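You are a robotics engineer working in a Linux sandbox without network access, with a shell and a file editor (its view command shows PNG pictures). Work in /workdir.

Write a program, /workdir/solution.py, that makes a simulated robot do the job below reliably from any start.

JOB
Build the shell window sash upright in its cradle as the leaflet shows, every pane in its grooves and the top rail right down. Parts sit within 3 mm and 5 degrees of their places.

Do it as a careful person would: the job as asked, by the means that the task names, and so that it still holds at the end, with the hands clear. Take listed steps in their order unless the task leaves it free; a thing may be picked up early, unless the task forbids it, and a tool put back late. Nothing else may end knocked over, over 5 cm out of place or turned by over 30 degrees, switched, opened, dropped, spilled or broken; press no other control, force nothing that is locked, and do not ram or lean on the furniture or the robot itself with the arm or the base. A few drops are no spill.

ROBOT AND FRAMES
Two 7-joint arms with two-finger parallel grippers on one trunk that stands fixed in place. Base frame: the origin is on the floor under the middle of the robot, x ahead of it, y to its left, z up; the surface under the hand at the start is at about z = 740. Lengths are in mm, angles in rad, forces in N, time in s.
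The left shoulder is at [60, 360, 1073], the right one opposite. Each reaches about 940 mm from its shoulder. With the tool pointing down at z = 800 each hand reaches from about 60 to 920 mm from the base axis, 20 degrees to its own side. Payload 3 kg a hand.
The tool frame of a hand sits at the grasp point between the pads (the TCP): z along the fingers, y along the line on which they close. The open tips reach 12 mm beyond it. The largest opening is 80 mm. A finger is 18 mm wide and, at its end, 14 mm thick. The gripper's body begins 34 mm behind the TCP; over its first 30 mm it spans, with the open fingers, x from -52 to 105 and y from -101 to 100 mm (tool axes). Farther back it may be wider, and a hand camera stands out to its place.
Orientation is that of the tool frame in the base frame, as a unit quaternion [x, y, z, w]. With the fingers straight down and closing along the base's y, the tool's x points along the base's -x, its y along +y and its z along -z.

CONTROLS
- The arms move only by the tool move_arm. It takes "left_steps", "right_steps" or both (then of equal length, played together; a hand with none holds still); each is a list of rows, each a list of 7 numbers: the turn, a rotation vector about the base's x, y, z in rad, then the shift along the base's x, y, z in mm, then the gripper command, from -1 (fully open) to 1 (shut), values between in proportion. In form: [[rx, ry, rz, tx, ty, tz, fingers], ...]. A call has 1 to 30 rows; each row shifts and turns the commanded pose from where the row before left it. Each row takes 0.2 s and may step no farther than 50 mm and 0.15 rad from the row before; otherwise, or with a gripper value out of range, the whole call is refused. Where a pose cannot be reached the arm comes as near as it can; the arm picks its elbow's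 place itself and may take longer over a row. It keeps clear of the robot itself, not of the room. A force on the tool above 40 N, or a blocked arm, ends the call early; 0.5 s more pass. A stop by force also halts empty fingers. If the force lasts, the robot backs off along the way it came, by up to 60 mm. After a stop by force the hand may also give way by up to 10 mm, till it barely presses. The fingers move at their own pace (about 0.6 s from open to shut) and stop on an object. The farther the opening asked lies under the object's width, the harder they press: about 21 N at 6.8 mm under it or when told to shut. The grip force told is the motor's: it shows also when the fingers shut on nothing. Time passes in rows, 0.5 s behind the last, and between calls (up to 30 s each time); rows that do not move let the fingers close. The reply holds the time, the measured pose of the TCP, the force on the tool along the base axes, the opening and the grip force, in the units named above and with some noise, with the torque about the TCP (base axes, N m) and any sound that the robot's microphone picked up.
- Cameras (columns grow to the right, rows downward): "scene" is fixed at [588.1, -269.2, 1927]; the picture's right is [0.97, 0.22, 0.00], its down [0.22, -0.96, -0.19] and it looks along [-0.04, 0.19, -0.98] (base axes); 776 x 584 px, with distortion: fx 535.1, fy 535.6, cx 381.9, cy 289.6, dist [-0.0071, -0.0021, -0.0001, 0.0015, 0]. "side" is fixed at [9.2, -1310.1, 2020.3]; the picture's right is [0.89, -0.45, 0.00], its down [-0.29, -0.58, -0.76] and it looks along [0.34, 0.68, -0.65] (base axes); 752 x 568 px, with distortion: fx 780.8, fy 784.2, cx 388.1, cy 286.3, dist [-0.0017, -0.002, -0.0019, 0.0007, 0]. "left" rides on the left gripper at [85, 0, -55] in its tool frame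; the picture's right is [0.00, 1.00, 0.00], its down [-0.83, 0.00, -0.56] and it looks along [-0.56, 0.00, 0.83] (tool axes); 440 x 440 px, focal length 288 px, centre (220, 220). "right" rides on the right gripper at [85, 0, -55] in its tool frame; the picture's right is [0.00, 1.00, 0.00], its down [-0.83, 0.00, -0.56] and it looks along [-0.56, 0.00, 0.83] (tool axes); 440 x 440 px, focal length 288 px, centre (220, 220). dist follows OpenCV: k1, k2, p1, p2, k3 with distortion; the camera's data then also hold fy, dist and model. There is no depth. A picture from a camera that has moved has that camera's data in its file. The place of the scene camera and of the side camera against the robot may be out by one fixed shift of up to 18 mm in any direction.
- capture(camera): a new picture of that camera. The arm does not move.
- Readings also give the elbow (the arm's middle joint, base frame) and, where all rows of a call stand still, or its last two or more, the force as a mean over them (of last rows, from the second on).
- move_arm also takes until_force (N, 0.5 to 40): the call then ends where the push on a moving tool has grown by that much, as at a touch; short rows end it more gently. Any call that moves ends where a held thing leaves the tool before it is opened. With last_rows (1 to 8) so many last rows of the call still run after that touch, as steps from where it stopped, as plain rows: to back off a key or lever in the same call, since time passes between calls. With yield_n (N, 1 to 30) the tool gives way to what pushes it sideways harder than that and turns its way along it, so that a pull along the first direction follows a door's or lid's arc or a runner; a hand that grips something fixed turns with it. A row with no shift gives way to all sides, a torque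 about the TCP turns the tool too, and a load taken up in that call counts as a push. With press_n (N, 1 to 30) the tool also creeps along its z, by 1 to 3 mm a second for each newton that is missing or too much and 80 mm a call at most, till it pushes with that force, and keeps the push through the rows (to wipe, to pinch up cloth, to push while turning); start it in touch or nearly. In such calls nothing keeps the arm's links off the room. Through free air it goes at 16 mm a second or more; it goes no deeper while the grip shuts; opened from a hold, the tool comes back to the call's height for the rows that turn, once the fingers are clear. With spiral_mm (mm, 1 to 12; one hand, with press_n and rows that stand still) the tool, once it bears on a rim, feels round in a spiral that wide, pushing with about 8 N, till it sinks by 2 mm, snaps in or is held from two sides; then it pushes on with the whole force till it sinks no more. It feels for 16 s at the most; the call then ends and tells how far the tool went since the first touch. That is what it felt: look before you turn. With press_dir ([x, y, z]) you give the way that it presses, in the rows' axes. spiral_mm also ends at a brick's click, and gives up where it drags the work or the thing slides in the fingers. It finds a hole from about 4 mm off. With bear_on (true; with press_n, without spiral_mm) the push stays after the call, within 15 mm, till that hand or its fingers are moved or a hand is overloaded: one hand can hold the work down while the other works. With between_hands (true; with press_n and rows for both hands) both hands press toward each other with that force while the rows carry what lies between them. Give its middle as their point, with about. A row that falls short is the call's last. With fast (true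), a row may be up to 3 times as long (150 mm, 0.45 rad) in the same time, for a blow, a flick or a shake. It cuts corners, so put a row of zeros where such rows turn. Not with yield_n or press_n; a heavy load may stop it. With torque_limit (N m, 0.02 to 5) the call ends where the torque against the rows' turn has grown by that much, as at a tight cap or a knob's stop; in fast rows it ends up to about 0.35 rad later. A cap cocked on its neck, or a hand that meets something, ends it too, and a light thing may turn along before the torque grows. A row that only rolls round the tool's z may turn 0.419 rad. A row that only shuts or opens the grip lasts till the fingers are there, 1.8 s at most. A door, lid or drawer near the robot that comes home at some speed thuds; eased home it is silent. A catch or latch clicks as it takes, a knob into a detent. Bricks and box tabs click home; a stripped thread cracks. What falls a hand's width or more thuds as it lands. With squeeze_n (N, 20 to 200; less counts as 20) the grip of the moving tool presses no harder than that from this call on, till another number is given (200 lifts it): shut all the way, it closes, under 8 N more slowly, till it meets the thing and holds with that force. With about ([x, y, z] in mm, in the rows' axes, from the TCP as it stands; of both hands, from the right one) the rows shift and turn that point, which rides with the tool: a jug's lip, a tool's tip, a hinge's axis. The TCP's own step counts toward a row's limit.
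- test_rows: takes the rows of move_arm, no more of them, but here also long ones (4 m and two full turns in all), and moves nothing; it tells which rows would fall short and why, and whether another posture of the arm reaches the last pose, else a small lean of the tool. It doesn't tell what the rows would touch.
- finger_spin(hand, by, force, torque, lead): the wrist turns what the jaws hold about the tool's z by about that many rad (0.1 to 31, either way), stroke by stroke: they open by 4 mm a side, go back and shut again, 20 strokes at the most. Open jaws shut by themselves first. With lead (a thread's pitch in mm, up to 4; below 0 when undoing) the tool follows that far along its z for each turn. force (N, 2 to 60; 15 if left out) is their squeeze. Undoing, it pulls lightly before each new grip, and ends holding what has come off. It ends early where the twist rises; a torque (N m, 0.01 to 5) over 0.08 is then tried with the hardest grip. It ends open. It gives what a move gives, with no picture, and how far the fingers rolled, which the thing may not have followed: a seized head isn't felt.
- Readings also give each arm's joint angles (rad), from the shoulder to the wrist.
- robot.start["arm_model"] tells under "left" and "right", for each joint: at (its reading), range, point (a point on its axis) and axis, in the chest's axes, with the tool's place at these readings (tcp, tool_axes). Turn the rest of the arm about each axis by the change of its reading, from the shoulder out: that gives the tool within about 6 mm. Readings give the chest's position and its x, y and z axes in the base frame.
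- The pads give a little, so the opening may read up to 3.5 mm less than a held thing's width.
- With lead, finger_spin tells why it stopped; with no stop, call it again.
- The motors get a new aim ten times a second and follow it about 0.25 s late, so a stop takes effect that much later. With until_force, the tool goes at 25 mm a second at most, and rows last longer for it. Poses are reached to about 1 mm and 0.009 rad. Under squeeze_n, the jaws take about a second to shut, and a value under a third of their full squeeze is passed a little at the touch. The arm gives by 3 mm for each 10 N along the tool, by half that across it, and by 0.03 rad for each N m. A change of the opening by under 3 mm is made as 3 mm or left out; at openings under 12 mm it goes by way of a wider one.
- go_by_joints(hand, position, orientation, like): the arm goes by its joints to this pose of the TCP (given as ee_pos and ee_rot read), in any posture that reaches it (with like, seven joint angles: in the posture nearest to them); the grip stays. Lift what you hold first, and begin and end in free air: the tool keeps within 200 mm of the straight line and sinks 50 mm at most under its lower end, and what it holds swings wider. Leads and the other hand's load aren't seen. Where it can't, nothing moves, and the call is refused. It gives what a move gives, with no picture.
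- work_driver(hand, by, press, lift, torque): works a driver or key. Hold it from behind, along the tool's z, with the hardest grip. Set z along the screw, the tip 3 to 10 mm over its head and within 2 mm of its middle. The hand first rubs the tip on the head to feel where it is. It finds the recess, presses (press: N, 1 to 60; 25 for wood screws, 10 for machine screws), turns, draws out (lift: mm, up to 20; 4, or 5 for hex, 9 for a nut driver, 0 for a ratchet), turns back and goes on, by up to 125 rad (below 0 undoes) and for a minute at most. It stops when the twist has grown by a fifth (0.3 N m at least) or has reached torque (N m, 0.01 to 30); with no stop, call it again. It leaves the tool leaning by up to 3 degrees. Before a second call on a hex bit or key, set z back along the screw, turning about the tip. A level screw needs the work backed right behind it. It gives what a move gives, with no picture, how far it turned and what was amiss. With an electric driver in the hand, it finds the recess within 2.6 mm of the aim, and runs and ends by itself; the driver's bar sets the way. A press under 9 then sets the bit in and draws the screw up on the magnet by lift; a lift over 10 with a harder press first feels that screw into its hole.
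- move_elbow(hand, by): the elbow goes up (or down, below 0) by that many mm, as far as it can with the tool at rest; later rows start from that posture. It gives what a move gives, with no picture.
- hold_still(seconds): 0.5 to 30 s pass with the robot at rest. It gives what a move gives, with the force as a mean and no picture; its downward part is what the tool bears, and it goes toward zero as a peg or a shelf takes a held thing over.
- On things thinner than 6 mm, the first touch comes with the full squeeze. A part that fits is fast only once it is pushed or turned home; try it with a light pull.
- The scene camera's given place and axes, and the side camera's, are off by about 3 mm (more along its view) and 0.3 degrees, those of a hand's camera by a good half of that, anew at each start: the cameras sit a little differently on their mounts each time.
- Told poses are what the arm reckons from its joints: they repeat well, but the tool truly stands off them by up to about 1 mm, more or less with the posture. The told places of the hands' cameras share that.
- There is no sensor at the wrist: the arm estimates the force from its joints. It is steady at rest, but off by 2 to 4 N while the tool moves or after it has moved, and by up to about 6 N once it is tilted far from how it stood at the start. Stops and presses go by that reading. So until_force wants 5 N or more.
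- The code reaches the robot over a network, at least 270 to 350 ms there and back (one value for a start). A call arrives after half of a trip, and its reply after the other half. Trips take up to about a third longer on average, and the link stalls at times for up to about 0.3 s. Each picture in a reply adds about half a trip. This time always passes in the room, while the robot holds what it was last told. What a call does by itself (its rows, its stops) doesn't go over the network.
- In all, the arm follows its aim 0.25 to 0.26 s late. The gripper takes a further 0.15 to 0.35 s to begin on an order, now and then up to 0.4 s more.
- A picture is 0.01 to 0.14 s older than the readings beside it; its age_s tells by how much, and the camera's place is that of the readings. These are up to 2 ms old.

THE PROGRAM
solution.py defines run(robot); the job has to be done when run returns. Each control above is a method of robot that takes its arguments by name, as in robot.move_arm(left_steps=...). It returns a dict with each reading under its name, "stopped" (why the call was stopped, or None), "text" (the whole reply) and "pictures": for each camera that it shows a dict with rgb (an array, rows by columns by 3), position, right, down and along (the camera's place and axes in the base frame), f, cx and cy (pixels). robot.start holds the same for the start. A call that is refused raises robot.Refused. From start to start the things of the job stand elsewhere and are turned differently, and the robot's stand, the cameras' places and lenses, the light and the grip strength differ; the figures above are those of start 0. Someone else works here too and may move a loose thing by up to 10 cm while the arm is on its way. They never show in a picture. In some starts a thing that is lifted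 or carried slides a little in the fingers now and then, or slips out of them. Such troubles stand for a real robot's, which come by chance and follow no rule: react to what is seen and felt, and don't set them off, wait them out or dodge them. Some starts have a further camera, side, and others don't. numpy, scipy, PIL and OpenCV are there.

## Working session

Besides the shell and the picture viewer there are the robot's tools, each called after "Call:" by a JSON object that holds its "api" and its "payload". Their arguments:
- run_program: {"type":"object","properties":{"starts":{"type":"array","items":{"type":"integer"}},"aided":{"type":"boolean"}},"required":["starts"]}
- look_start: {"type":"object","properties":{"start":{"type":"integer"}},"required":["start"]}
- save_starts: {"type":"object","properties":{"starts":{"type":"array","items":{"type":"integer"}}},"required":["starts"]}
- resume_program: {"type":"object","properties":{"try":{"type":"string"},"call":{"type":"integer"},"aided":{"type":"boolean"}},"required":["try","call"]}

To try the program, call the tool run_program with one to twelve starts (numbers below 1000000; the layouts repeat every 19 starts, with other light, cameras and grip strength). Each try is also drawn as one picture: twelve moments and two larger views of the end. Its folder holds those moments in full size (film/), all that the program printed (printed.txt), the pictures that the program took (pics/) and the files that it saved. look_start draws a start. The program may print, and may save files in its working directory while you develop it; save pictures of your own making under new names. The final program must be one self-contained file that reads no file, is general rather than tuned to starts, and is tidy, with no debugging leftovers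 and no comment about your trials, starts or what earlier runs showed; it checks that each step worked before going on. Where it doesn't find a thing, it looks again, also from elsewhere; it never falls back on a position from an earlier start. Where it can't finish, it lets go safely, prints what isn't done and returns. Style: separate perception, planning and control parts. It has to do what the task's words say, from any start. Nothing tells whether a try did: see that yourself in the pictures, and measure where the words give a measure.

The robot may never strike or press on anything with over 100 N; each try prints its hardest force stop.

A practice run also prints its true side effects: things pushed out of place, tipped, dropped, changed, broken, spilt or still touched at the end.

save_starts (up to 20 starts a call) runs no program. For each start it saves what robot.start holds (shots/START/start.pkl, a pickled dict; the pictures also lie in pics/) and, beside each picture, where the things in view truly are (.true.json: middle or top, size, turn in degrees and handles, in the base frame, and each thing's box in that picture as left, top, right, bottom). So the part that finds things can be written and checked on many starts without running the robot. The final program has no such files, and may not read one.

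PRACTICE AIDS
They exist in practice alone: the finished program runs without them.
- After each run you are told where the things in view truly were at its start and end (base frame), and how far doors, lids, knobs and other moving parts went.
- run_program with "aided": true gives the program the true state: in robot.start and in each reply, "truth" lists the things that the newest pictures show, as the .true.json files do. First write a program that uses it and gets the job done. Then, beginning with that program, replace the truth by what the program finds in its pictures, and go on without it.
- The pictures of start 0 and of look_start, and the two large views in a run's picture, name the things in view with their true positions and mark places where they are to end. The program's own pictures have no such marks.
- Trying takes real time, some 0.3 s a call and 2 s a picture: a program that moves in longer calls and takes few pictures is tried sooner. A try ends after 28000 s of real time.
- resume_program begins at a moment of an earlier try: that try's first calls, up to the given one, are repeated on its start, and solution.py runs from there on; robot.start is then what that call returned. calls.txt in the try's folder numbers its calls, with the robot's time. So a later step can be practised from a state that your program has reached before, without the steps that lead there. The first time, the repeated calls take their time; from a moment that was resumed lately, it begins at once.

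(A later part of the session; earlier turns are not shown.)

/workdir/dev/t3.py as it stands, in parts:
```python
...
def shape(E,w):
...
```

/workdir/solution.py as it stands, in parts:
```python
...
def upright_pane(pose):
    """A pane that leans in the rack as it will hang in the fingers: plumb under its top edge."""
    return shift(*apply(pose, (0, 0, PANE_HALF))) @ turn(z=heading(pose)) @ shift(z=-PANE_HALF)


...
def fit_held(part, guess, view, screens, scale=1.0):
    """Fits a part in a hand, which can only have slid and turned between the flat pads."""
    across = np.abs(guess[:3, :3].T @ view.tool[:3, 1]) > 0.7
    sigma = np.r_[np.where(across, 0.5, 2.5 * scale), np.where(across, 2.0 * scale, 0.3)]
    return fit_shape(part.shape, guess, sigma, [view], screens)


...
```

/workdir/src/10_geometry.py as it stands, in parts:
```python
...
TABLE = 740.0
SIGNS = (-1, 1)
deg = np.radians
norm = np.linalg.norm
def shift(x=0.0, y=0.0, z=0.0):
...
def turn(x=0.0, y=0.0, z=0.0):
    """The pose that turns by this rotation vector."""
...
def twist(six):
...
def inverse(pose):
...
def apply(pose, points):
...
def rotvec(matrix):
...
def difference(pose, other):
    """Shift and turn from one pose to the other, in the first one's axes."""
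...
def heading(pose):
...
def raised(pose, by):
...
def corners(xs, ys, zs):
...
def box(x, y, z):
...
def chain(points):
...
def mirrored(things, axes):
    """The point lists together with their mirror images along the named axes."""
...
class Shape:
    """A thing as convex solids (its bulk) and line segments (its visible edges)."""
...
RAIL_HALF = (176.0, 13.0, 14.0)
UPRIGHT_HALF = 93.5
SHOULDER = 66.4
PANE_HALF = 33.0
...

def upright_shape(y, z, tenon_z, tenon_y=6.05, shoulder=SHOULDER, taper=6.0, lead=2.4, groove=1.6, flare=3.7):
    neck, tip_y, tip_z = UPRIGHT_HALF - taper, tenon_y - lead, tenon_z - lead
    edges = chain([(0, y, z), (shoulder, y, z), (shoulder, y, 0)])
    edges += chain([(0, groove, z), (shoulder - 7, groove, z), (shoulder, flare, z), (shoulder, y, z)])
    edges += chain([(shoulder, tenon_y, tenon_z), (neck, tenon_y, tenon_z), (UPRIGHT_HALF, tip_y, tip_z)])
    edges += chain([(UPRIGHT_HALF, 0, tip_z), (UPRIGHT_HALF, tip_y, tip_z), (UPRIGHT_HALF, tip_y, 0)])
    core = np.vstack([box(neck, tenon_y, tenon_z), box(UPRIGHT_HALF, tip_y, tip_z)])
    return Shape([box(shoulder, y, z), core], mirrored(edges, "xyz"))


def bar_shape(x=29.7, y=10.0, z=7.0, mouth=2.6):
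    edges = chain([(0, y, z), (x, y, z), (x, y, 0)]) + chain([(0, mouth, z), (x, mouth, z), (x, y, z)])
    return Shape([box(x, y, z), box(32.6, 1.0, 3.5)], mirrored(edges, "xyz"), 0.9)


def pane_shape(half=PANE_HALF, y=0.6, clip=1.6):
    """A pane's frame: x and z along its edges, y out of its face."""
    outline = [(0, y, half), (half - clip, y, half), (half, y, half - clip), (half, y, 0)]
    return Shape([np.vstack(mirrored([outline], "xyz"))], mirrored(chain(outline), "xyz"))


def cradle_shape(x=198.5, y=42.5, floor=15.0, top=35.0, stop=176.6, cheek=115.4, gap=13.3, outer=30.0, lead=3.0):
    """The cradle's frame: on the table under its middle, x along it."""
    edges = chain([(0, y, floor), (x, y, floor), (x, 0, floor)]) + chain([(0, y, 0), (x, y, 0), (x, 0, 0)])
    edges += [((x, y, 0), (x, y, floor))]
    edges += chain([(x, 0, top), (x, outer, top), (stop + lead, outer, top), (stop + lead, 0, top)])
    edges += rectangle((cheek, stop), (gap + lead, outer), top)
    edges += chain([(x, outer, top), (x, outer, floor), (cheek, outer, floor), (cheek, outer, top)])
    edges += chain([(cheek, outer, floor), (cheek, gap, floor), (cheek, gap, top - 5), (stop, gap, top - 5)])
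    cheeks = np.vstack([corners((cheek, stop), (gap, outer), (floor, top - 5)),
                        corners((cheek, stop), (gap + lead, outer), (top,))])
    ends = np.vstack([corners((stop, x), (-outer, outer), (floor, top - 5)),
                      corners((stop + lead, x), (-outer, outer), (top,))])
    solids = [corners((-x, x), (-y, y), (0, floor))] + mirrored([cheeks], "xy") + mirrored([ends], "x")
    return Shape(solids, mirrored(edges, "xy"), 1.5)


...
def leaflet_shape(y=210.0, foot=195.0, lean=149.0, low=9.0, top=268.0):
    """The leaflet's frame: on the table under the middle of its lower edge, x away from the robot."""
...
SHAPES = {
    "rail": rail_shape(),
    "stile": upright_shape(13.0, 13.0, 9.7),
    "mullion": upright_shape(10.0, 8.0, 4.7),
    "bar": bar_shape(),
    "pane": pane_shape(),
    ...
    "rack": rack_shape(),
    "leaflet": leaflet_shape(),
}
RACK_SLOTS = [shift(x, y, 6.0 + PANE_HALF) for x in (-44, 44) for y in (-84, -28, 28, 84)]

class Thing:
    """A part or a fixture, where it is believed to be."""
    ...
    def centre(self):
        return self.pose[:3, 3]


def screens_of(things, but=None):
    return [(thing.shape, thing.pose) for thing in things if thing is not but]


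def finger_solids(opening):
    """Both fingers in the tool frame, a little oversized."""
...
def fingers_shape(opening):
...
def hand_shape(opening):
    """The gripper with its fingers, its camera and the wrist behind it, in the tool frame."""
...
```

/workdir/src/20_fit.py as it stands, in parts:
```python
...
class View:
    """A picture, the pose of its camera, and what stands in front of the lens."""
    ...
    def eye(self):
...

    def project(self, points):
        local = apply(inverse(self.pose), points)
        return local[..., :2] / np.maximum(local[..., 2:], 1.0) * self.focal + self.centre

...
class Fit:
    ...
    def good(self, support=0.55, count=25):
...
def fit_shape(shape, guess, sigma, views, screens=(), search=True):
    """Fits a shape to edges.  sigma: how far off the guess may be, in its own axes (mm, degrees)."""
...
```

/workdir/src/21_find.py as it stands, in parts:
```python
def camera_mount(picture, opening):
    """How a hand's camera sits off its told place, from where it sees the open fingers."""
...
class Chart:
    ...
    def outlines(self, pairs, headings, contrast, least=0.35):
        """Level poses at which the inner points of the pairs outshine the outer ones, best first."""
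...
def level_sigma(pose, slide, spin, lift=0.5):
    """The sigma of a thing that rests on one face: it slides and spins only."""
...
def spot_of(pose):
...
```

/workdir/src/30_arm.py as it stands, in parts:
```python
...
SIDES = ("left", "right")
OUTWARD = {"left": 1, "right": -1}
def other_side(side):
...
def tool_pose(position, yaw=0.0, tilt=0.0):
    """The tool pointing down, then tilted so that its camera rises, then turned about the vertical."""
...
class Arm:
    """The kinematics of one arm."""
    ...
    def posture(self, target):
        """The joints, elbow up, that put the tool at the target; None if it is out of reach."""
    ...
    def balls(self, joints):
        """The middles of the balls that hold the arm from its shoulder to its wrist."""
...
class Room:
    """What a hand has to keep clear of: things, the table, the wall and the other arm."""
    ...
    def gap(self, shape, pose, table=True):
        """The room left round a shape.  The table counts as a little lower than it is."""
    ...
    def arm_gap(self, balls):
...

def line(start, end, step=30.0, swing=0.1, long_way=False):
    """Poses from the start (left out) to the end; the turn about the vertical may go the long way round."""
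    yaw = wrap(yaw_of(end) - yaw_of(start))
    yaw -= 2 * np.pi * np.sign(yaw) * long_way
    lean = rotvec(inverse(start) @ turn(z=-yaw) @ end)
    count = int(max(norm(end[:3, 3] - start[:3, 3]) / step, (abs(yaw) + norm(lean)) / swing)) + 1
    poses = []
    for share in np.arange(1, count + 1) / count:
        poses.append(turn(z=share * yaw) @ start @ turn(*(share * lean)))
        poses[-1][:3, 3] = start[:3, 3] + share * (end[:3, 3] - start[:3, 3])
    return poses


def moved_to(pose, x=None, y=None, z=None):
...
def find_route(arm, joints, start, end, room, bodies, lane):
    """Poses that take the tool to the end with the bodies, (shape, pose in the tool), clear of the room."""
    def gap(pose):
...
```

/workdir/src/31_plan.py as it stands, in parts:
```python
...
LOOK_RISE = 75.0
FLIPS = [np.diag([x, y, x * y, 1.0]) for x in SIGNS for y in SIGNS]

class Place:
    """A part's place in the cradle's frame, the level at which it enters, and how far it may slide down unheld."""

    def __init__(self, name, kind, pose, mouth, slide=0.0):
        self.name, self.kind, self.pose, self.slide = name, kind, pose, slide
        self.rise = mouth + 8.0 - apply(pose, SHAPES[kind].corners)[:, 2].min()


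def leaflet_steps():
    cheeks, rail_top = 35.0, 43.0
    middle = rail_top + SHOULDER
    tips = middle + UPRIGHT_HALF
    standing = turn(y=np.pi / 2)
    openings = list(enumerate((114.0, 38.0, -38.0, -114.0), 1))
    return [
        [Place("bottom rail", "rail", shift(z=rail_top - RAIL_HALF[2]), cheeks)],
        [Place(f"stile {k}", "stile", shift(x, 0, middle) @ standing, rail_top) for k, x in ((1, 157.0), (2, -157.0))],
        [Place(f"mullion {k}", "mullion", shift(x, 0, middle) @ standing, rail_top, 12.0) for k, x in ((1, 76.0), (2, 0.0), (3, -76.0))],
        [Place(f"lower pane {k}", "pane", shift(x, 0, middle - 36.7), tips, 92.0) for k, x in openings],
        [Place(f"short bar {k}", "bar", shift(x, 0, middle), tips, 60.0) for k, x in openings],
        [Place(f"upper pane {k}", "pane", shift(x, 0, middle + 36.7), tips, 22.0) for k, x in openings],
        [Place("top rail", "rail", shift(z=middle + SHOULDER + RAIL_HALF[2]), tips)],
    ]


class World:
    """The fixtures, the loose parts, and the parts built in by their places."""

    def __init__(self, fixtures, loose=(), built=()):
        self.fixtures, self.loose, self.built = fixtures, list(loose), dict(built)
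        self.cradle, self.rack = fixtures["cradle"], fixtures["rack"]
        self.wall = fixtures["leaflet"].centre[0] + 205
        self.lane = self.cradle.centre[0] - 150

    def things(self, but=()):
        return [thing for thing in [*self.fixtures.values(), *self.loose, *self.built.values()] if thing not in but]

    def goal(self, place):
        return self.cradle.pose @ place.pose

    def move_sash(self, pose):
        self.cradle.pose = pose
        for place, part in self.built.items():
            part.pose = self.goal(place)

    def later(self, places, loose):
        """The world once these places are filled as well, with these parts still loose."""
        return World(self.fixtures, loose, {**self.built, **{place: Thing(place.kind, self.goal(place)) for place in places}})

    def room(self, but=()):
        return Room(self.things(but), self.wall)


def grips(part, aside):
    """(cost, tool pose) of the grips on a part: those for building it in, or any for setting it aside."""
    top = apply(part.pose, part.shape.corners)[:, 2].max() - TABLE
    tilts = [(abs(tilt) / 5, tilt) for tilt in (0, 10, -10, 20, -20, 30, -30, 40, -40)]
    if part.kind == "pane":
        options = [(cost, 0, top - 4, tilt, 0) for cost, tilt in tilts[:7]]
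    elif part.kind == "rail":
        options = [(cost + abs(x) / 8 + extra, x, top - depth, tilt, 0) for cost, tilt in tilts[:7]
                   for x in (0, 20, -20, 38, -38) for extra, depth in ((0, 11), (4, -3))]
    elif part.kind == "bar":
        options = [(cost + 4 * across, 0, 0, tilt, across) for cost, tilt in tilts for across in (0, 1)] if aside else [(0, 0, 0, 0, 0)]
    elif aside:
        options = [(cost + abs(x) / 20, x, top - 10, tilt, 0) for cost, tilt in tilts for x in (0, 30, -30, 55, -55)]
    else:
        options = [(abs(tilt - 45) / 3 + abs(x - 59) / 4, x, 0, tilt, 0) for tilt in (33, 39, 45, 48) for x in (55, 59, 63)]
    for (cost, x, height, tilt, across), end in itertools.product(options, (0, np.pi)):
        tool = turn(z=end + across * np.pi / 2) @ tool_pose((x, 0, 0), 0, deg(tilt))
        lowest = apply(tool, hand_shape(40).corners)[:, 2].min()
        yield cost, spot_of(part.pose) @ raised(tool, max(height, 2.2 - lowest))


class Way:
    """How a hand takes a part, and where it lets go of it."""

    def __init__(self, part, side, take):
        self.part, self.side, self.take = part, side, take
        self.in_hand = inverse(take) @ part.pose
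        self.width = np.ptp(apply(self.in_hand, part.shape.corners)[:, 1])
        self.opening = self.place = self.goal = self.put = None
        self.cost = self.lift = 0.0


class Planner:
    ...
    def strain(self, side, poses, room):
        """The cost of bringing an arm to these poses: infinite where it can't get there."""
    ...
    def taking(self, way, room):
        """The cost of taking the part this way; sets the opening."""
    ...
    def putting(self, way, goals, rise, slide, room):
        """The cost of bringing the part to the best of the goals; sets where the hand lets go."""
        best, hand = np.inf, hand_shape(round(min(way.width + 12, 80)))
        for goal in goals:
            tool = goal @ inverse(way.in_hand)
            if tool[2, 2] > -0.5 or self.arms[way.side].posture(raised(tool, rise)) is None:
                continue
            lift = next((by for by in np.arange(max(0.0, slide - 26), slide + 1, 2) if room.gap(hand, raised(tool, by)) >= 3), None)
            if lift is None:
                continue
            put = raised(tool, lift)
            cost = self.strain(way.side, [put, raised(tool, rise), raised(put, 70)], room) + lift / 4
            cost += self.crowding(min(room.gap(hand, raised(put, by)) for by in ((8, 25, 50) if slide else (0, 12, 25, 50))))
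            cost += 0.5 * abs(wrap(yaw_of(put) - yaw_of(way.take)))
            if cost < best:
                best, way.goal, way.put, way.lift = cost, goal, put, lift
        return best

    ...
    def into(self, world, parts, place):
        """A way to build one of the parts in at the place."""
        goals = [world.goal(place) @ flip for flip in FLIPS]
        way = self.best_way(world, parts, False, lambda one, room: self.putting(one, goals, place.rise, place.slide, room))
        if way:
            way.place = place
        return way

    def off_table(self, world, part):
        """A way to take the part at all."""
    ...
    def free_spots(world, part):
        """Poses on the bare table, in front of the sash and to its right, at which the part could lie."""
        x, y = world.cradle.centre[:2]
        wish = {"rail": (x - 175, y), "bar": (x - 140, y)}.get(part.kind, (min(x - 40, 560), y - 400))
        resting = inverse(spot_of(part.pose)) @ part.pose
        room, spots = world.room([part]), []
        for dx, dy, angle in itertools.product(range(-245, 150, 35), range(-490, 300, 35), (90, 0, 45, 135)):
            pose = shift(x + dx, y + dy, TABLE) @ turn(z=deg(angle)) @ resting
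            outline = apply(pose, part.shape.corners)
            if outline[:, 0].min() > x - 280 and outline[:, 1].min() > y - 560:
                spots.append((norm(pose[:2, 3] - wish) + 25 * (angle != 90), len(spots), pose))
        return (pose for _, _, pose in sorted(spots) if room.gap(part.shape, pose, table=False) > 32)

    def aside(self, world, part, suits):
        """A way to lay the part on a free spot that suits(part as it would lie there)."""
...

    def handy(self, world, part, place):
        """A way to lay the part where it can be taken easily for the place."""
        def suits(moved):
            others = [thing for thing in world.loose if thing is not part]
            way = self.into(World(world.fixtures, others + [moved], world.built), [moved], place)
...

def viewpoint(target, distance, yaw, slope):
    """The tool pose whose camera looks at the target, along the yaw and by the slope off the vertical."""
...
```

View /workdir/v/a.png

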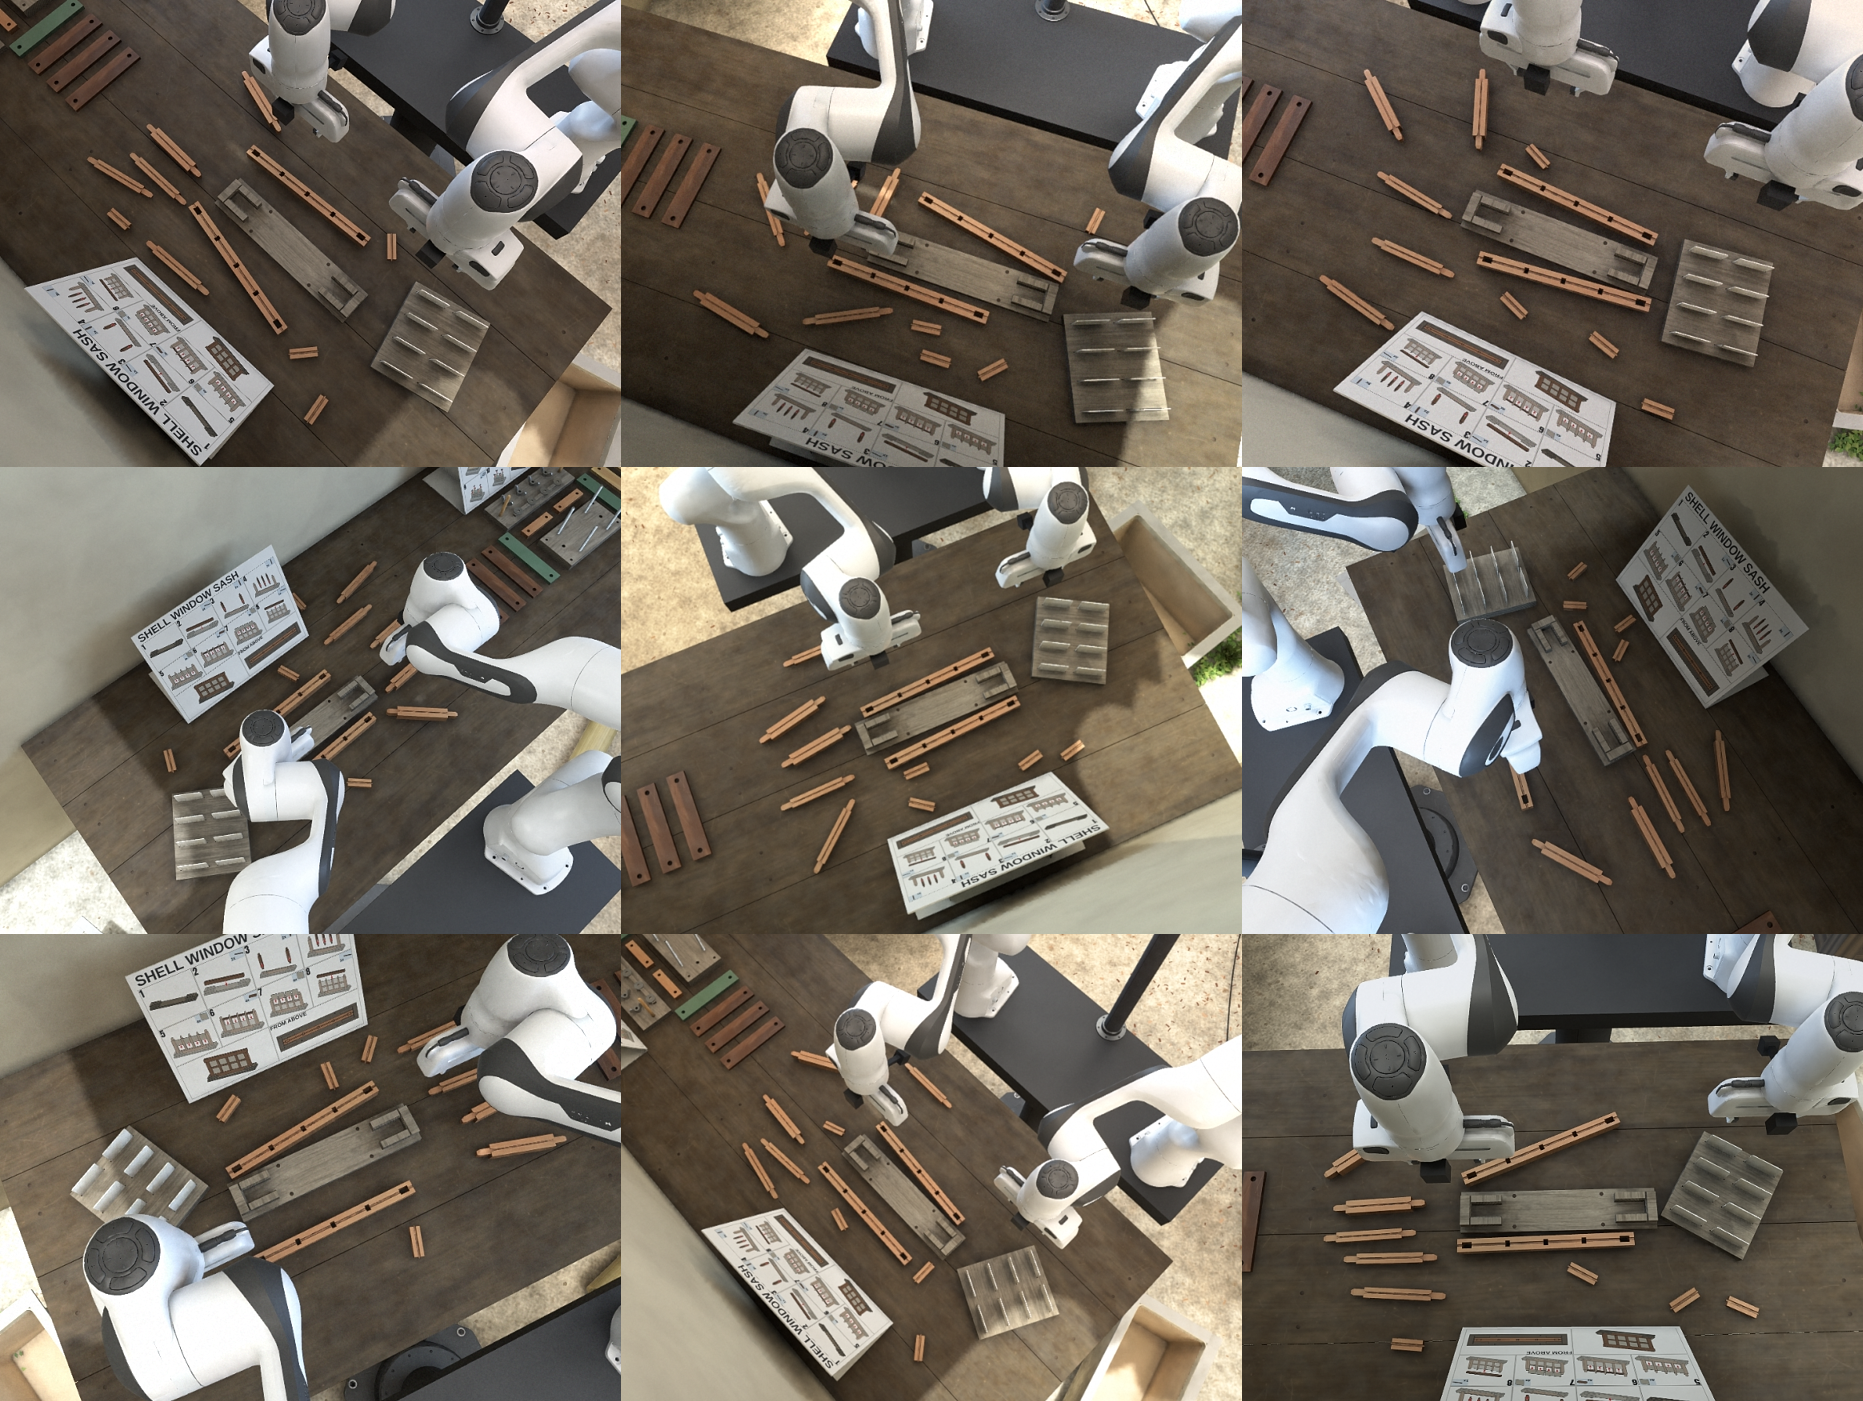

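```bash
cd /workdir && cp -r src src_v1 && python - <<'E'
import re
def sub(path,a,b,n=1):
    s=open(path).read(); assert a in s,(path,a); open(path,'w').write(s.replace(a,b,n))
g='src/10_geometry.py'
s=open(g).read()
a=s.index('def upright_shape'); b=s.index('def bar_shape')
s=s[:a]+'''def upright_shape(y, z, tenon_z, grooves, tenon_y=6.05, taper=6.0, lead=2.4, groove=1.6, flare=3.7):
    neck, tip_y, tip_z = UPRIGHT_HALF - taper, tenon_y - lead, tenon_z - lead
    edges = chain([(0, y, z), (SHOULDER, y, z), (SHOULDER, y, 0)])
    edges += chain([(SHOULDER, tenon_y, tenon_z), (neck, tenon_y, tenon_z), (UPRIGHT_HALF, tip_y, tip_z)])
    edges += chain([(UPRIGHT_HALF, 0, tip_z), (UPRIGHT_HALF, tip_y, tip_z), (UPRIGHT_HALF, tip_y, 0)])
    grooved = chain([(0, groove, z), (SHOULDER - 7, groove, z), (SHOULDER, flare, z), (SHOULDER, y, z)])
    plain = [((SHOULDER, 0, -z), (SHOULDER, y, -z))]
    faces = mirrored(grooved, "xyz") if grooves == 2 else mirrored(grooved + plain, "xy")
    core = np.vstack([box(neck, tenon_y, tenon_z), box(UPRIGHT_HALF, tip_y, tip_z)])
    return Shape([box(SHOULDER, y, z), core], mirrored(edges, "xyz") + faces)


'''+s[b:]
a=s.index('def pane_shape'); b=s.index('def cradle_shape')
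s=s[:a]+'''def pane_shape(half=PANE_HALF, clip=1.6):
    """A pane's frame: x and z along its edges, y out of its face.  It is too thin to show two outlines."""
    outline = np.array([(0, 0, half), (half - clip, 0, half), (half, 0, half - clip), (half, 0, 0)])
    return Shape([np.vstack(mirrored([outline + (0, 0.05, 0)], "xyz"))], mirrored(chain(outline), "xz"))


'''+s[b:]
s=s.replace('upright_shape(13.0, 13.0, 9.7)','upright_shape(13.0, 13.0, 9.7, grooves=1)').replace('upright_shape(10.0, 8.0, 4.7)','upright_shape(10.0, 8.0, 4.7, grooves=2)')
s=s.replace('''    "leaflet": leaflet_shape(),
''','''    "leaflet": leaflet_shape(),
    "margin": Shape([corners((-900, -600), (-380, 330), (0, 50))]),
''')
s=s.replace('''        return self.pose[:3, 3]


def screens_of''','''        return self.pose[:3, 3]

    @property
    def top(self):
        return apply(self.pose, self.shape.corners)[:, 2].max()


def screens_of''')
open(g,'w').write(s)
E
cat > src/22_track.py <<'E'


# =============================================================================
# Perception: a closer look at things whose place is about known
# =============================================================================

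def upright_pane(pose):
    """A pane that leans in the rack as it will hang in the fingers: plumb under its top edge."""
    return shift(*apply(pose, (0, 0, PANE_HALF))) @ turn(z=heading(pose)) @ shift(z=-PANE_HALF)


def look_closer(thing, views, things, slide=2.5):
    """Fits a loose part again near where it is believed to be."""
    screens = screens_of(things, thing)
    if thing.kind == "pane":
        fit = fit_shape(thing.shape, thing.pose, (2, 1.5, 0.4, 1.5, 0.2, 0.5), views, screens)
        fit.pose = upright_pane(fit.pose)
        return fit
    spin = np.degrees(0.4 * slide / thing.shape.high[0]) + 1
    return fit_shape(thing.shape, thing.pose, level_sigma(thing.pose, slide, spin), views, screens)


def fit_held(part, guess, tool, views, screens):
    """Fits a part in a hand, which can only have slid and turned between the flat pads."""
    across = np.abs(guess[:3, :3].T @ tool[:3, 1]) > 0.7

    def fit(pose, slide, some):
        return fit_shape(part.shape, pose, np.r_[np.where(across, 1.0, slide), np.where(across, 0.8 * slide, 0.4)], some, screens)

    fits = [fit(guess, 2.0, views), fit(fit(guess, 7.0, views[:1]).pose, 1.5, views)]
    return max(fits, key=lambda one: one.support * one.count ** 0.3)


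def align_view(view, sash, pose, screens):
    """Sets a view's camera right against the sash.  Returns where the view had shown it, or None."""
    fit = fit_shape(sash, pose, (1.5, 1.5, 1.5, 0.15, 0.15, 0.2), [view], screens)
    if not fit.good(0.5, 80):
        return None
    view.move(pose @ inverse(fit.pose))
    return fit.pose


def height_above(shape, goal, most, view, screens):
    """How far the highest end of a part stands above its place; None if it is not seen on the way there."""
    up, across = np.abs(goal[2, :3]) > 0.7, np.arange(3) == 1
    sigma = np.r_[np.where(up, 3.0, 0.6), np.where(across, 1.0, 0.2)]
    fits = [fit_shape(shape, goal, sigma, [view], screens)]
    if not fits[0].good(0.75, 12):
        fits += [fit_shape(shape, raised(goal, by), sigma * (1 + across.repeat(2)[::2].tolist() * 0 if False else 1), [view], screens) for by in np.arange(8, most, 8)]
    fit = max(fits, key=lambda one: one.support * one.count ** 0.3)
    if not fit.good(0.55, 12):
        return None
    return (apply(fit.pose, shape.corners) - apply(goal, shape.corners))[:, 2].max()
E
python - <<'E'
s=open('/workdir/src/22_track.py').read()
s=s.replace("sigma * (1 + across.repeat(2)[::2].tolist() * 0 if False else 1)","sigma")
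open('/workdir/src/22_track.py','w').write(s)
s=open('/workdir/src/20_fit.py').read()
s=s.replace('''    def project(self, points):''','''    def move(self, correction):
        """Corrects the camera's pose, and with it that of the hand that bears it."""
        self.screens = [(shape, correction @ pose if pose is self.tool else pose) for shape, pose in self.screens]
        self.pose, self.tool = correction @ self.pose, correction @ self.tool

    def project(self, points):''')
open('/workdir/src/20_fit.py','w').write(s)
E
cat > src/40_hand.py <<'E'


# =============================================================================
# Control: the hands
# =============================================================================

class Setback(Exception):
    """A move or a check did not work out."""


class Hand:
    """Moves one hand, and knows what it holds."""

    def __init__(self, robot, side, readings):
        self.robot, self.side, self.readings = robot, side, readings
        self.arm = Arm(robot.start, side)
        self.mount = camera_mount(robot.start["pictures"][side], self.width)
        self.aim, self.opening = self.pose, 80.0
        self.part = self.in_hand = None
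        self.rest = tool_pose((260, 520 * OUTWARD[side], 1080))

    @property
    def pose(self):
        pose = shift(*self.readings[self.side + "_ee_pos"])
        pose[:3, :3] = Rotation.from_quat(self.readings[self.side + "_ee_rot"]).as_matrix()
        return pose

    @property
    def joints(self):
        return np.array(self.readings[self.side + "_joint angles"])

    @property
    def width(self):
        return self.readings[self.side + "_grip_width"]

    @property
    def parked(self):
        return norm((self.pose - self.rest)[:3, 3]) < 10

    @property
    def drift(self):
        """How far the arm has strayed from its elbow-up posture."""
        joints = self.arm.posture(self.pose)
        return 0.0 if joints is None else np.abs(joints - self.joints).max()

    def bodies(self):
        """The hand and its load as (shape, pose in the tool frame)."""
        hand = [(hand_shape(round(max(self.width, self.opening))), np.eye(4))]
        return hand + ([(self.part.shape, self.in_hand)] if self.part else [])

    def look(self):
        picture = self.robot.capture(camera=self.side)["pictures"][self.side]
        return View(picture, self.mount, self.width)

    def row_to(self, pose):
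        """The row that brings the aim to the pose, in the figures that the robot takes."""
        spin, step = rotvec(pose @ inverse(self.aim)).round(4), (pose - self.aim)[:3, 3].round(1)
        self.aim = moved_to(turn(*spin) @ self.aim, *(self.aim[:3, 3] + step))
        return spin.tolist() + step.tolist() + [1 - self.opening / 40]

    def follow(self, poses, **options):
        """Runs through the poses.  Returns why it ended early, or None."""
        for first in range(0, len(poses), 30):
            rows = [self.row_to(pose) for pose in poses[first:first + 30]]
            try:
                reply = self.robot.move_arm(**{self.side + "_steps": rows}, **options)
            except self.robot.Refused as refusal:
                self.aim = self.pose
                raise Setback(f"a move was refused: {refusal}") from None
            self.readings.update(reply)
            trouble = reply["stopped"] or ("out of reach" if "out of reach" in reply["text"] else None)
            trust = 1.0 if trouble else 0.0 if options else 0.25
            self.aim = self.aim @ twist(trust * difference(self.aim, self.pose))
            if self.part and self.width < (0.3 if self.part.kind == "pane" else 8.0):
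                kind, self.part = self.part.kind, None
                raise Setback(f"the {kind} slipped out of the {self.side} hand")
            if trouble:
                return trouble
        return None

    def move(self, poses):
        trouble = self.follow(poses)
        if trouble:
            raise Setback(f"the {self.side} arm was stopped: {trouble}")

    def go(self, pose, step=20.0):
        self.move(line(self.aim, pose, step))

    def feel(self, poses, force):
        """Goes slowly through the poses, but stops at a touch.  Returns how far short of the last it is."""
        self.follow([pose for a, b in chain([self.aim] + poses) for pose in line(a, b, 5.0, 0.03)], until_force=force)
        return norm((self.pose - poses[-1])[:3, 3])

    def set_fingers(self, opening):
        self.opening = opening
        self.follow([self.aim])

    def straighten(self):
        """Brings the elbow back up."""
        pose = self.pose
        try:
            self.readings.update(self.robot.go_by_joints(
                hand=self.side, position=pose[:3, 3].tolist(), like=self.arm.posture(pose).tolist(),
                orientation=Rotation.from_matrix(pose[:3, :3]).as_quat().tolist()))
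        except self.robot.Refused:
            self.readings.update(self.robot.move_elbow(hand=self.side, by=300))
        self.aim = self.pose


class Hands:
    """Takes the two hands about, clear of the things and of each other."""

    def __init__(self, robot):
        readings = dict(robot.start)
        self.both = {side: Hand(robot, side, readings) for side in SIDES}
        self.world = None

    def __getitem__(self, side):
        return self.both[side]

    def __iter__(self):
        return iter(self.both.values())

    def other(self, hand):
        return self.both[other_side(hand.side)]

    def room(self, hand, things=True):
        other = self.other(hand)
        return Room(self.world.things() if self.world and things else [], self.world.wall if self.world else 1000.0,
                    other.pose, other.arm.balls(other.joints))

    def route(self, hand, pose):
        lane = self.world.lane if self.world else 450.0
        return find_route(hand.arm, hand.joints, hand.aim, pose, self.room(hand), hand.bodies(), lane)

    def travel(self, hand, pose):
        """Goes to the pose; if no route is clear, the other hand makes way, and then this one starts from its rest."""
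        poses = self.route(hand, pose)
        for one in (self.other(hand), hand):
            if poses is None and self.park(one):
                poses = self.route(hand, pose)
        if poses is None:
            raise Setback(f"no clear route for the {hand.side} hand")
        hand.move(poses)

    def park(self, hand):
        """Brings a hand to its rest.  Tells whether there was a route."""
        poses = [] if hand.parked else self.route(hand, hand.rest)
        if poses is None:
            return False
        hand.move(poses)
        if hand.drift > 0.35:
            hand.straighten()
        return True

    def make_room(self, hand, poses):
        """Parks the other hand if it is near where this one is to work."""
        room = self.room(hand, things=False)
        postures = [joints for joints in map(hand.arm.posture, poses) if joints is not None]
        gaps = [room.gap(hand_shape(80), pose, table=False) for pose in poses]
        if min(gaps + [room.arm_gap(hand.arm.balls(joints)) - 20 for joints in postures]) < 30:
            self.park(self.other(hand))

    def look(self, hand):
        view, other = hand.look(), self.other(hand)
        view.screens.append((hand_shape(round(other.width)), other.pose))
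        return view

    def look_at(self, hand, target, stances):
        """A picture of the target from the first (distance, yaw, slope) that the hand can get to, or None."""
        room, tries = self.room(hand), 0
        hand.opening = 80.0
        for distance, yaw, slope in stances:
            pose = viewpoint(np.array(target, float), distance, deg(yaw), deg(slope))
            joints = hand.arm.posture(pose)
            if joints is not None and room.gap(hand_shape(80), pose) > 30 and room.arm_gap(hand.arm.balls(joints)) > 30:
                poses, tries = self.route(hand, pose), tries + 1
                if poses:
                    hand.move(poses)
                    return self.look(hand)
                if tries == 3:
                    self.park(hand)
                if tries == 8:
                    break
        return None
E
python - <<'E'
def sub(path,a,b,n=1):
    s=open(path).read(); assert a in s,(path,a); open(path,'w').write(s.replace(a,b,n))
p='/workdir/src/31_plan.py'
s=open(p).read()
a=s.index('class Place'); b=s.index('class World')
s=s[:a]+'''class Place:
    """A part's place in the cradle's frame, the level at which it enters, and how far it may slide down unheld."""

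    def __init__(self, name, kind, pose, mouth, slide):
        self.name, self.kind, self.pose, self.slide = name, kind, pose, slide
        self.rise = mouth + 14.0 - apply(pose, SHAPES[kind].corners)[:, 2].min()
        self.flips = [flip for flip in FLIPS if kind != "stile" or flip[2, 2] > 0]

    def path(self, lift, attempt):
        """The part's poses on its way in, in the cradle's frame; each attempt aims a little differently."""
        along, across = ((0, 0), (0, 0), (1.2, 0), (-1.2, 0), (0, 1.5), (0, -1.5), (2.4, 0), (-2.4, 0))[attempt % 8]
        stations = [(0, self.rise - 10, 0), (0, lift or -1.5, 0)]
        if self.kind == "bar":
            # A bar has no lead-in: one end dips past its shoulder and nudges that upright, then the other follows.
            side, level = SIGNS[attempt % 2], SHOULDER + SHAPES["bar"].high[2]
            stations = [(-side, self.rise - 8, 5 * side), (-side, level, 5 * side), (side, level, 5 * side),
                        (side, level - 5, 2 * side), (0, level - 9, 0), (0, lift, 0)]
        centre = self.pose[:3, 3] + (along, across, 0)
        return [moved_to(turn(y=deg(dip)) @ self.pose, *(centre + (x, 0, z))) for x, z, dip in stations]


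def leaflet_steps():
    cheeks, rail_top = 35.0, 43.0
    middle = rail_top + SHOULDER
    tips = middle + UPRIGHT_HALF
    openings = list(enumerate((114.0, 38.0, -38.0, -114.0), 1))

    def standing(x):
        """An upright's pose, with a groove toward the middle."""
        return shift(x, 0, middle) @ turn(y=-np.pi / 2 if x > 0 else np.pi / 2)

    return [
        [Place("bottom rail", "rail", shift(z=rail_top - RAIL_HALF[2]), cheeks, 8.0)],
        [Place(f"stile {k}", "stile", standing(x), rail_top, 12.0) for k, x in ((1, 157.0), (2, -157.0))],
        [Place(f"mullion {k}", "mullion", standing(x), rail_top, 14.0) for k, x in ((1, 76.0), (2, 0.0), (3, -76.0))],
        [Place(f"lower pane {k}", "pane", shift(x, 0, middle - 36.7), tips, 80.0) for k, x in openings],
        [Place(f"short bar {k}", "bar", shift(x, 0, middle), tips, 62.0) for k, x in openings],
        [Place(f"upper pane {k}", "pane", shift(x, 0, middle + 36.7), tips, 24.0) for k, x in openings],
        [Place("top rail", "rail", shift(z=middle + SHOULDER + RAIL_HALF[2]), tips, 12.0)],
    ]


'''+s[b:]
s=s.replace('''        self.cradle, self.rack = fixtures["cradle"], fixtures["rack"]
''','''        self.cradle = fixtures["cradle"]
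''')
s=s.replace('''    def room(self, but=()):
        return Room(self.things(but), self.wall)
''','''    def changed(self, part, *others):
        """The world without this loose part, and with the others."""
        return World(self.fixtures, [thing for thing in self.loose if thing is not part] + list(others), self.built)

    def room(self, but=()):
        return Room(self.things(but), self.wall)
''')
s=s.replace('''    top = apply(part.pose, part.shape.corners)[:, 2].max() - TABLE
''','''    top = part.top - TABLE
''')
s=s.replace('''options = [(cost, 0, top - 4, tilt, 0) for cost, tilt in tilts[:7]]''','''options = [(cost + extra, 0, top - depth, tilt, 0) for cost, tilt in tilts[:7] for extra, depth in ((0, 15), (0.5, 8))]''')
s=s.replace('''class Way:
    """How a hand takes a part, and where it lets go of it."""
''','''def touches(point):
    """(cost, tool pose) of the ways to set the shut fingertips down on a point."""
    leans = [(0, 0)] + [(s * a, 0) for a in (15, 30, 42) for s in SIGNS] + [(0, s * a) for a in (13, 25) for s in SIGNS]
    leans += [(s * 25, t * 15) for s in SIGNS for t in SIGNS]
    for (tilt, roll), yaw in itertools.product(leans, range(0, 360, 15)):
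        tool = tool_pose((0, 0, 0), deg(yaw), deg(tilt)) @ turn(x=deg(roll))
        tips = apply(tool, fingers_shape(0).corners)
        lowest = tips[tips[:, 2] < tips[:, 2].min() + 0.5].mean(0)
        yield (abs(tilt) + 1.5 * abs(roll)) / 10, shift(*(point - lowest)) @ tool


class Way:
    """How a hand takes a part, and where it lets go of it."""
''')
s=s.replace('''        self.cost = self.lift = 0.0
''','''        self.cost = self.lift = 0.0
        self.drags = False
''')
s=s.replace("for by in ((8, 25, 50) if slide else (0, 12, 25, 50))))","for by in (8 if lift else 0, 15, 30, 50)))")
s=s.replace("goals = [world.goal(place) @ flip for flip in FLIPS]","goals = [world.goal(place) @ flip for flip in place.flips]")
a=s.index('    def handy('); b=s.index('def viewpoint')
s=s[:a]+'''    def drag(self, world, part):
        """A way to slide the part, under the shut fingertips, to where it can be taken."""
        room, hand, half = world.room([part]), hand_shape(0), part.shape.high[0]
        offsets = (0, -0.3 * half, 0.3 * half, -0.6 * half, 0.6 * half) if half > 50 else (0, -14, 14)
        options = [(cost + 3 * abs(x) / half, tool) for x in offsets
                   for cost, tool in touches(apply(spot_of(part.pose), (x, 0, part.top - TABLE)))]
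        starts = (
            (side, tool) for (_, tool), side in itertools.product(sorted(options, key=lambda one: one[0]), SIDES)
            if all(room.gap(hand, raised(tool, by)) >= 5 for by in (0, 30, LOOK_RISE))
            and self.strain(side, [raised(tool, -4), raised(tool, LOOK_RISE)], room) < 3)
        starts = list(itertools.islice(starts, 6))
        least = min(room.gap(part.shape, part.pose, table=False) - 1, 6.0)
        for length, angle in itertools.product((40, 70, 100, 135), deg([180, 200, 160, 225, 135, 250, 110, 270, 90])):
            steps = [shift(by * np.cos(angle), by * np.sin(angle)) for by in np.linspace(0, length, length // 12 + 1)[1:]]
            moved = Thing(part.kind, steps[-1] @ part.pose)
            if starts and world.on_bench(moved) and all(room.gap(part.shape, s @ part.pose, table=False) > least for s in steps):
                after = self.off_table(world.changed(part, moved), moved)
                for side, tool in starts if after and after.cost < 9 else ():
                    poses = [step @ tool for step in steps] + [raised(steps[-1] @ tool, LOOK_RISE)]
                    if all(room.gap(hand, pose) >= 5 for pose in poses) and self.strain(side, poses, room) < 4:
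                        way = Way(part, side, tool)
                        way.drags, way.opening, way.goal, way.put = True, 30, moved.pose, poses[-2]
                        return way
        return None

    def handy(self, world, part, place):
        """A way to lay the part where it can be taken easily for the place."""
        def suits(moved):
            way = self.into(world.changed(part, moved), [moved], place)
            return way is not None and self.taking(way, world.changed(part, moved).room()) < 2.5
        return self.aside(world, part, suits)

    def freeing(self, world, part):
        """A move toward getting at a part that can't be taken: it is dragged out, or a neighbour makes way."""
        way = self.drag(world, part)
        others = [other for other in world.loose if other is not part and other.kind != "pane"]
        for other in sorted(others, key=lambda one: norm(one.centre - part.centre))[:4]:
            if way is None and (self.off_table(world.changed(other), part) or self.drag(world.changed(other), part)):
                way = self.aside(world, other, lambda moved: norm(moved.centre - part.centre) > 220)
        return way

    def next_way(self, world, places):
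        """The next move of a step: a part into a place, else a part to a handy spot, else one that frees a part."""
        parts = sorted((part for part in world.loose if part.kind == places[0].kind), key=lambda part: part.centre[0])
        ways = itertools.chain(
            (self.into(world, parts, place) for place in places),
            (self.handy(world, part, places[0]) for part in parts if part.kind != "pane"),
            (self.freeing(world, part) for part in parts if part.kind != "pane" and not self.off_table(world, part)))
        return next(filter(None, ways), None)

    def clearing(self, world, steps):
        """A move, if one is needed, that gets a part away from where the sash would shut it in."""
        for index, places in reversed(list(enumerate(steps))):
            kinds = {step[0].kind for step in steps[index:]}
            standing = [place for step in steps[:index] for place in step] + places[:-1]
            for part in world.loose:
                if part.kind == places[0].kind != "pane":
                    others = [thing for thing in world.loose if thing.kind in kinds - {part.kind}]
                    later = self.off_table(world.later(standing, others + [part]), part)
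                    if later is None or later.cost > 9:
                        def suits(moved):
                            way = self.off_table(world.later(standing, others + [moved]), moved)
                            return way is not None and way.cost < 1.5
                        way = self.aside(world, part, suits)
                        if way is None and later is None and not self.off_table(world, part):
                            way = self.freeing(world, part)
                        if way:
                            return way
        return None

    def pressing(self, world, part, point):
        """The side and the tool pose with which shut fingertips bear on a point of a built part, and how deep they may go."""
        room = world.room([part])
        for side, end in itertools.product(SIDES if point[1] > 0 else SIDES[::-1], SIGNS):
            tool = tool_pose(point + (5, 0, 12), heading(world.cradle.pose) + np.pi * (end < 0))
            depth = next((by for by in np.arange(0, 100, 2) if room.gap(hand_shape(0), raised(tool, -by - 2)) < 2), 100)
            if self.strain(side, [raised(tool, 40), raised(tool, -depth)], room) < np.inf:
                return side, tool, depth
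        return None


'''+s[b:]
s=s.replace('''            outline = apply(pose, part.shape.corners)
            if outline[:, 0].min() > x - 280 and outline[:, 1].min() > y - 560:
''','''            if world.on_bench(Thing(part.kind, pose)):
''')
s=s.replace('''    def move_sash(self, pose):''','''    def on_bench(self, part):
        """Whether a part lies well within the part of the table that is this job's."""
        low = apply(part.pose, part.shape.corners).min(0) - self.cradle.centre
        return low[0] > -280 and low[1] > -560

    def move_sash(self, pose):''')
open(p,'w').write(s)
sub('/workdir/src/30_arm.py','def line(start, end, step=30.0, swing=0.1, long_way=False):','def line(start, end, step=40.0, swing=0.13, long_way=False):')
E
```

```text
(no output)
```

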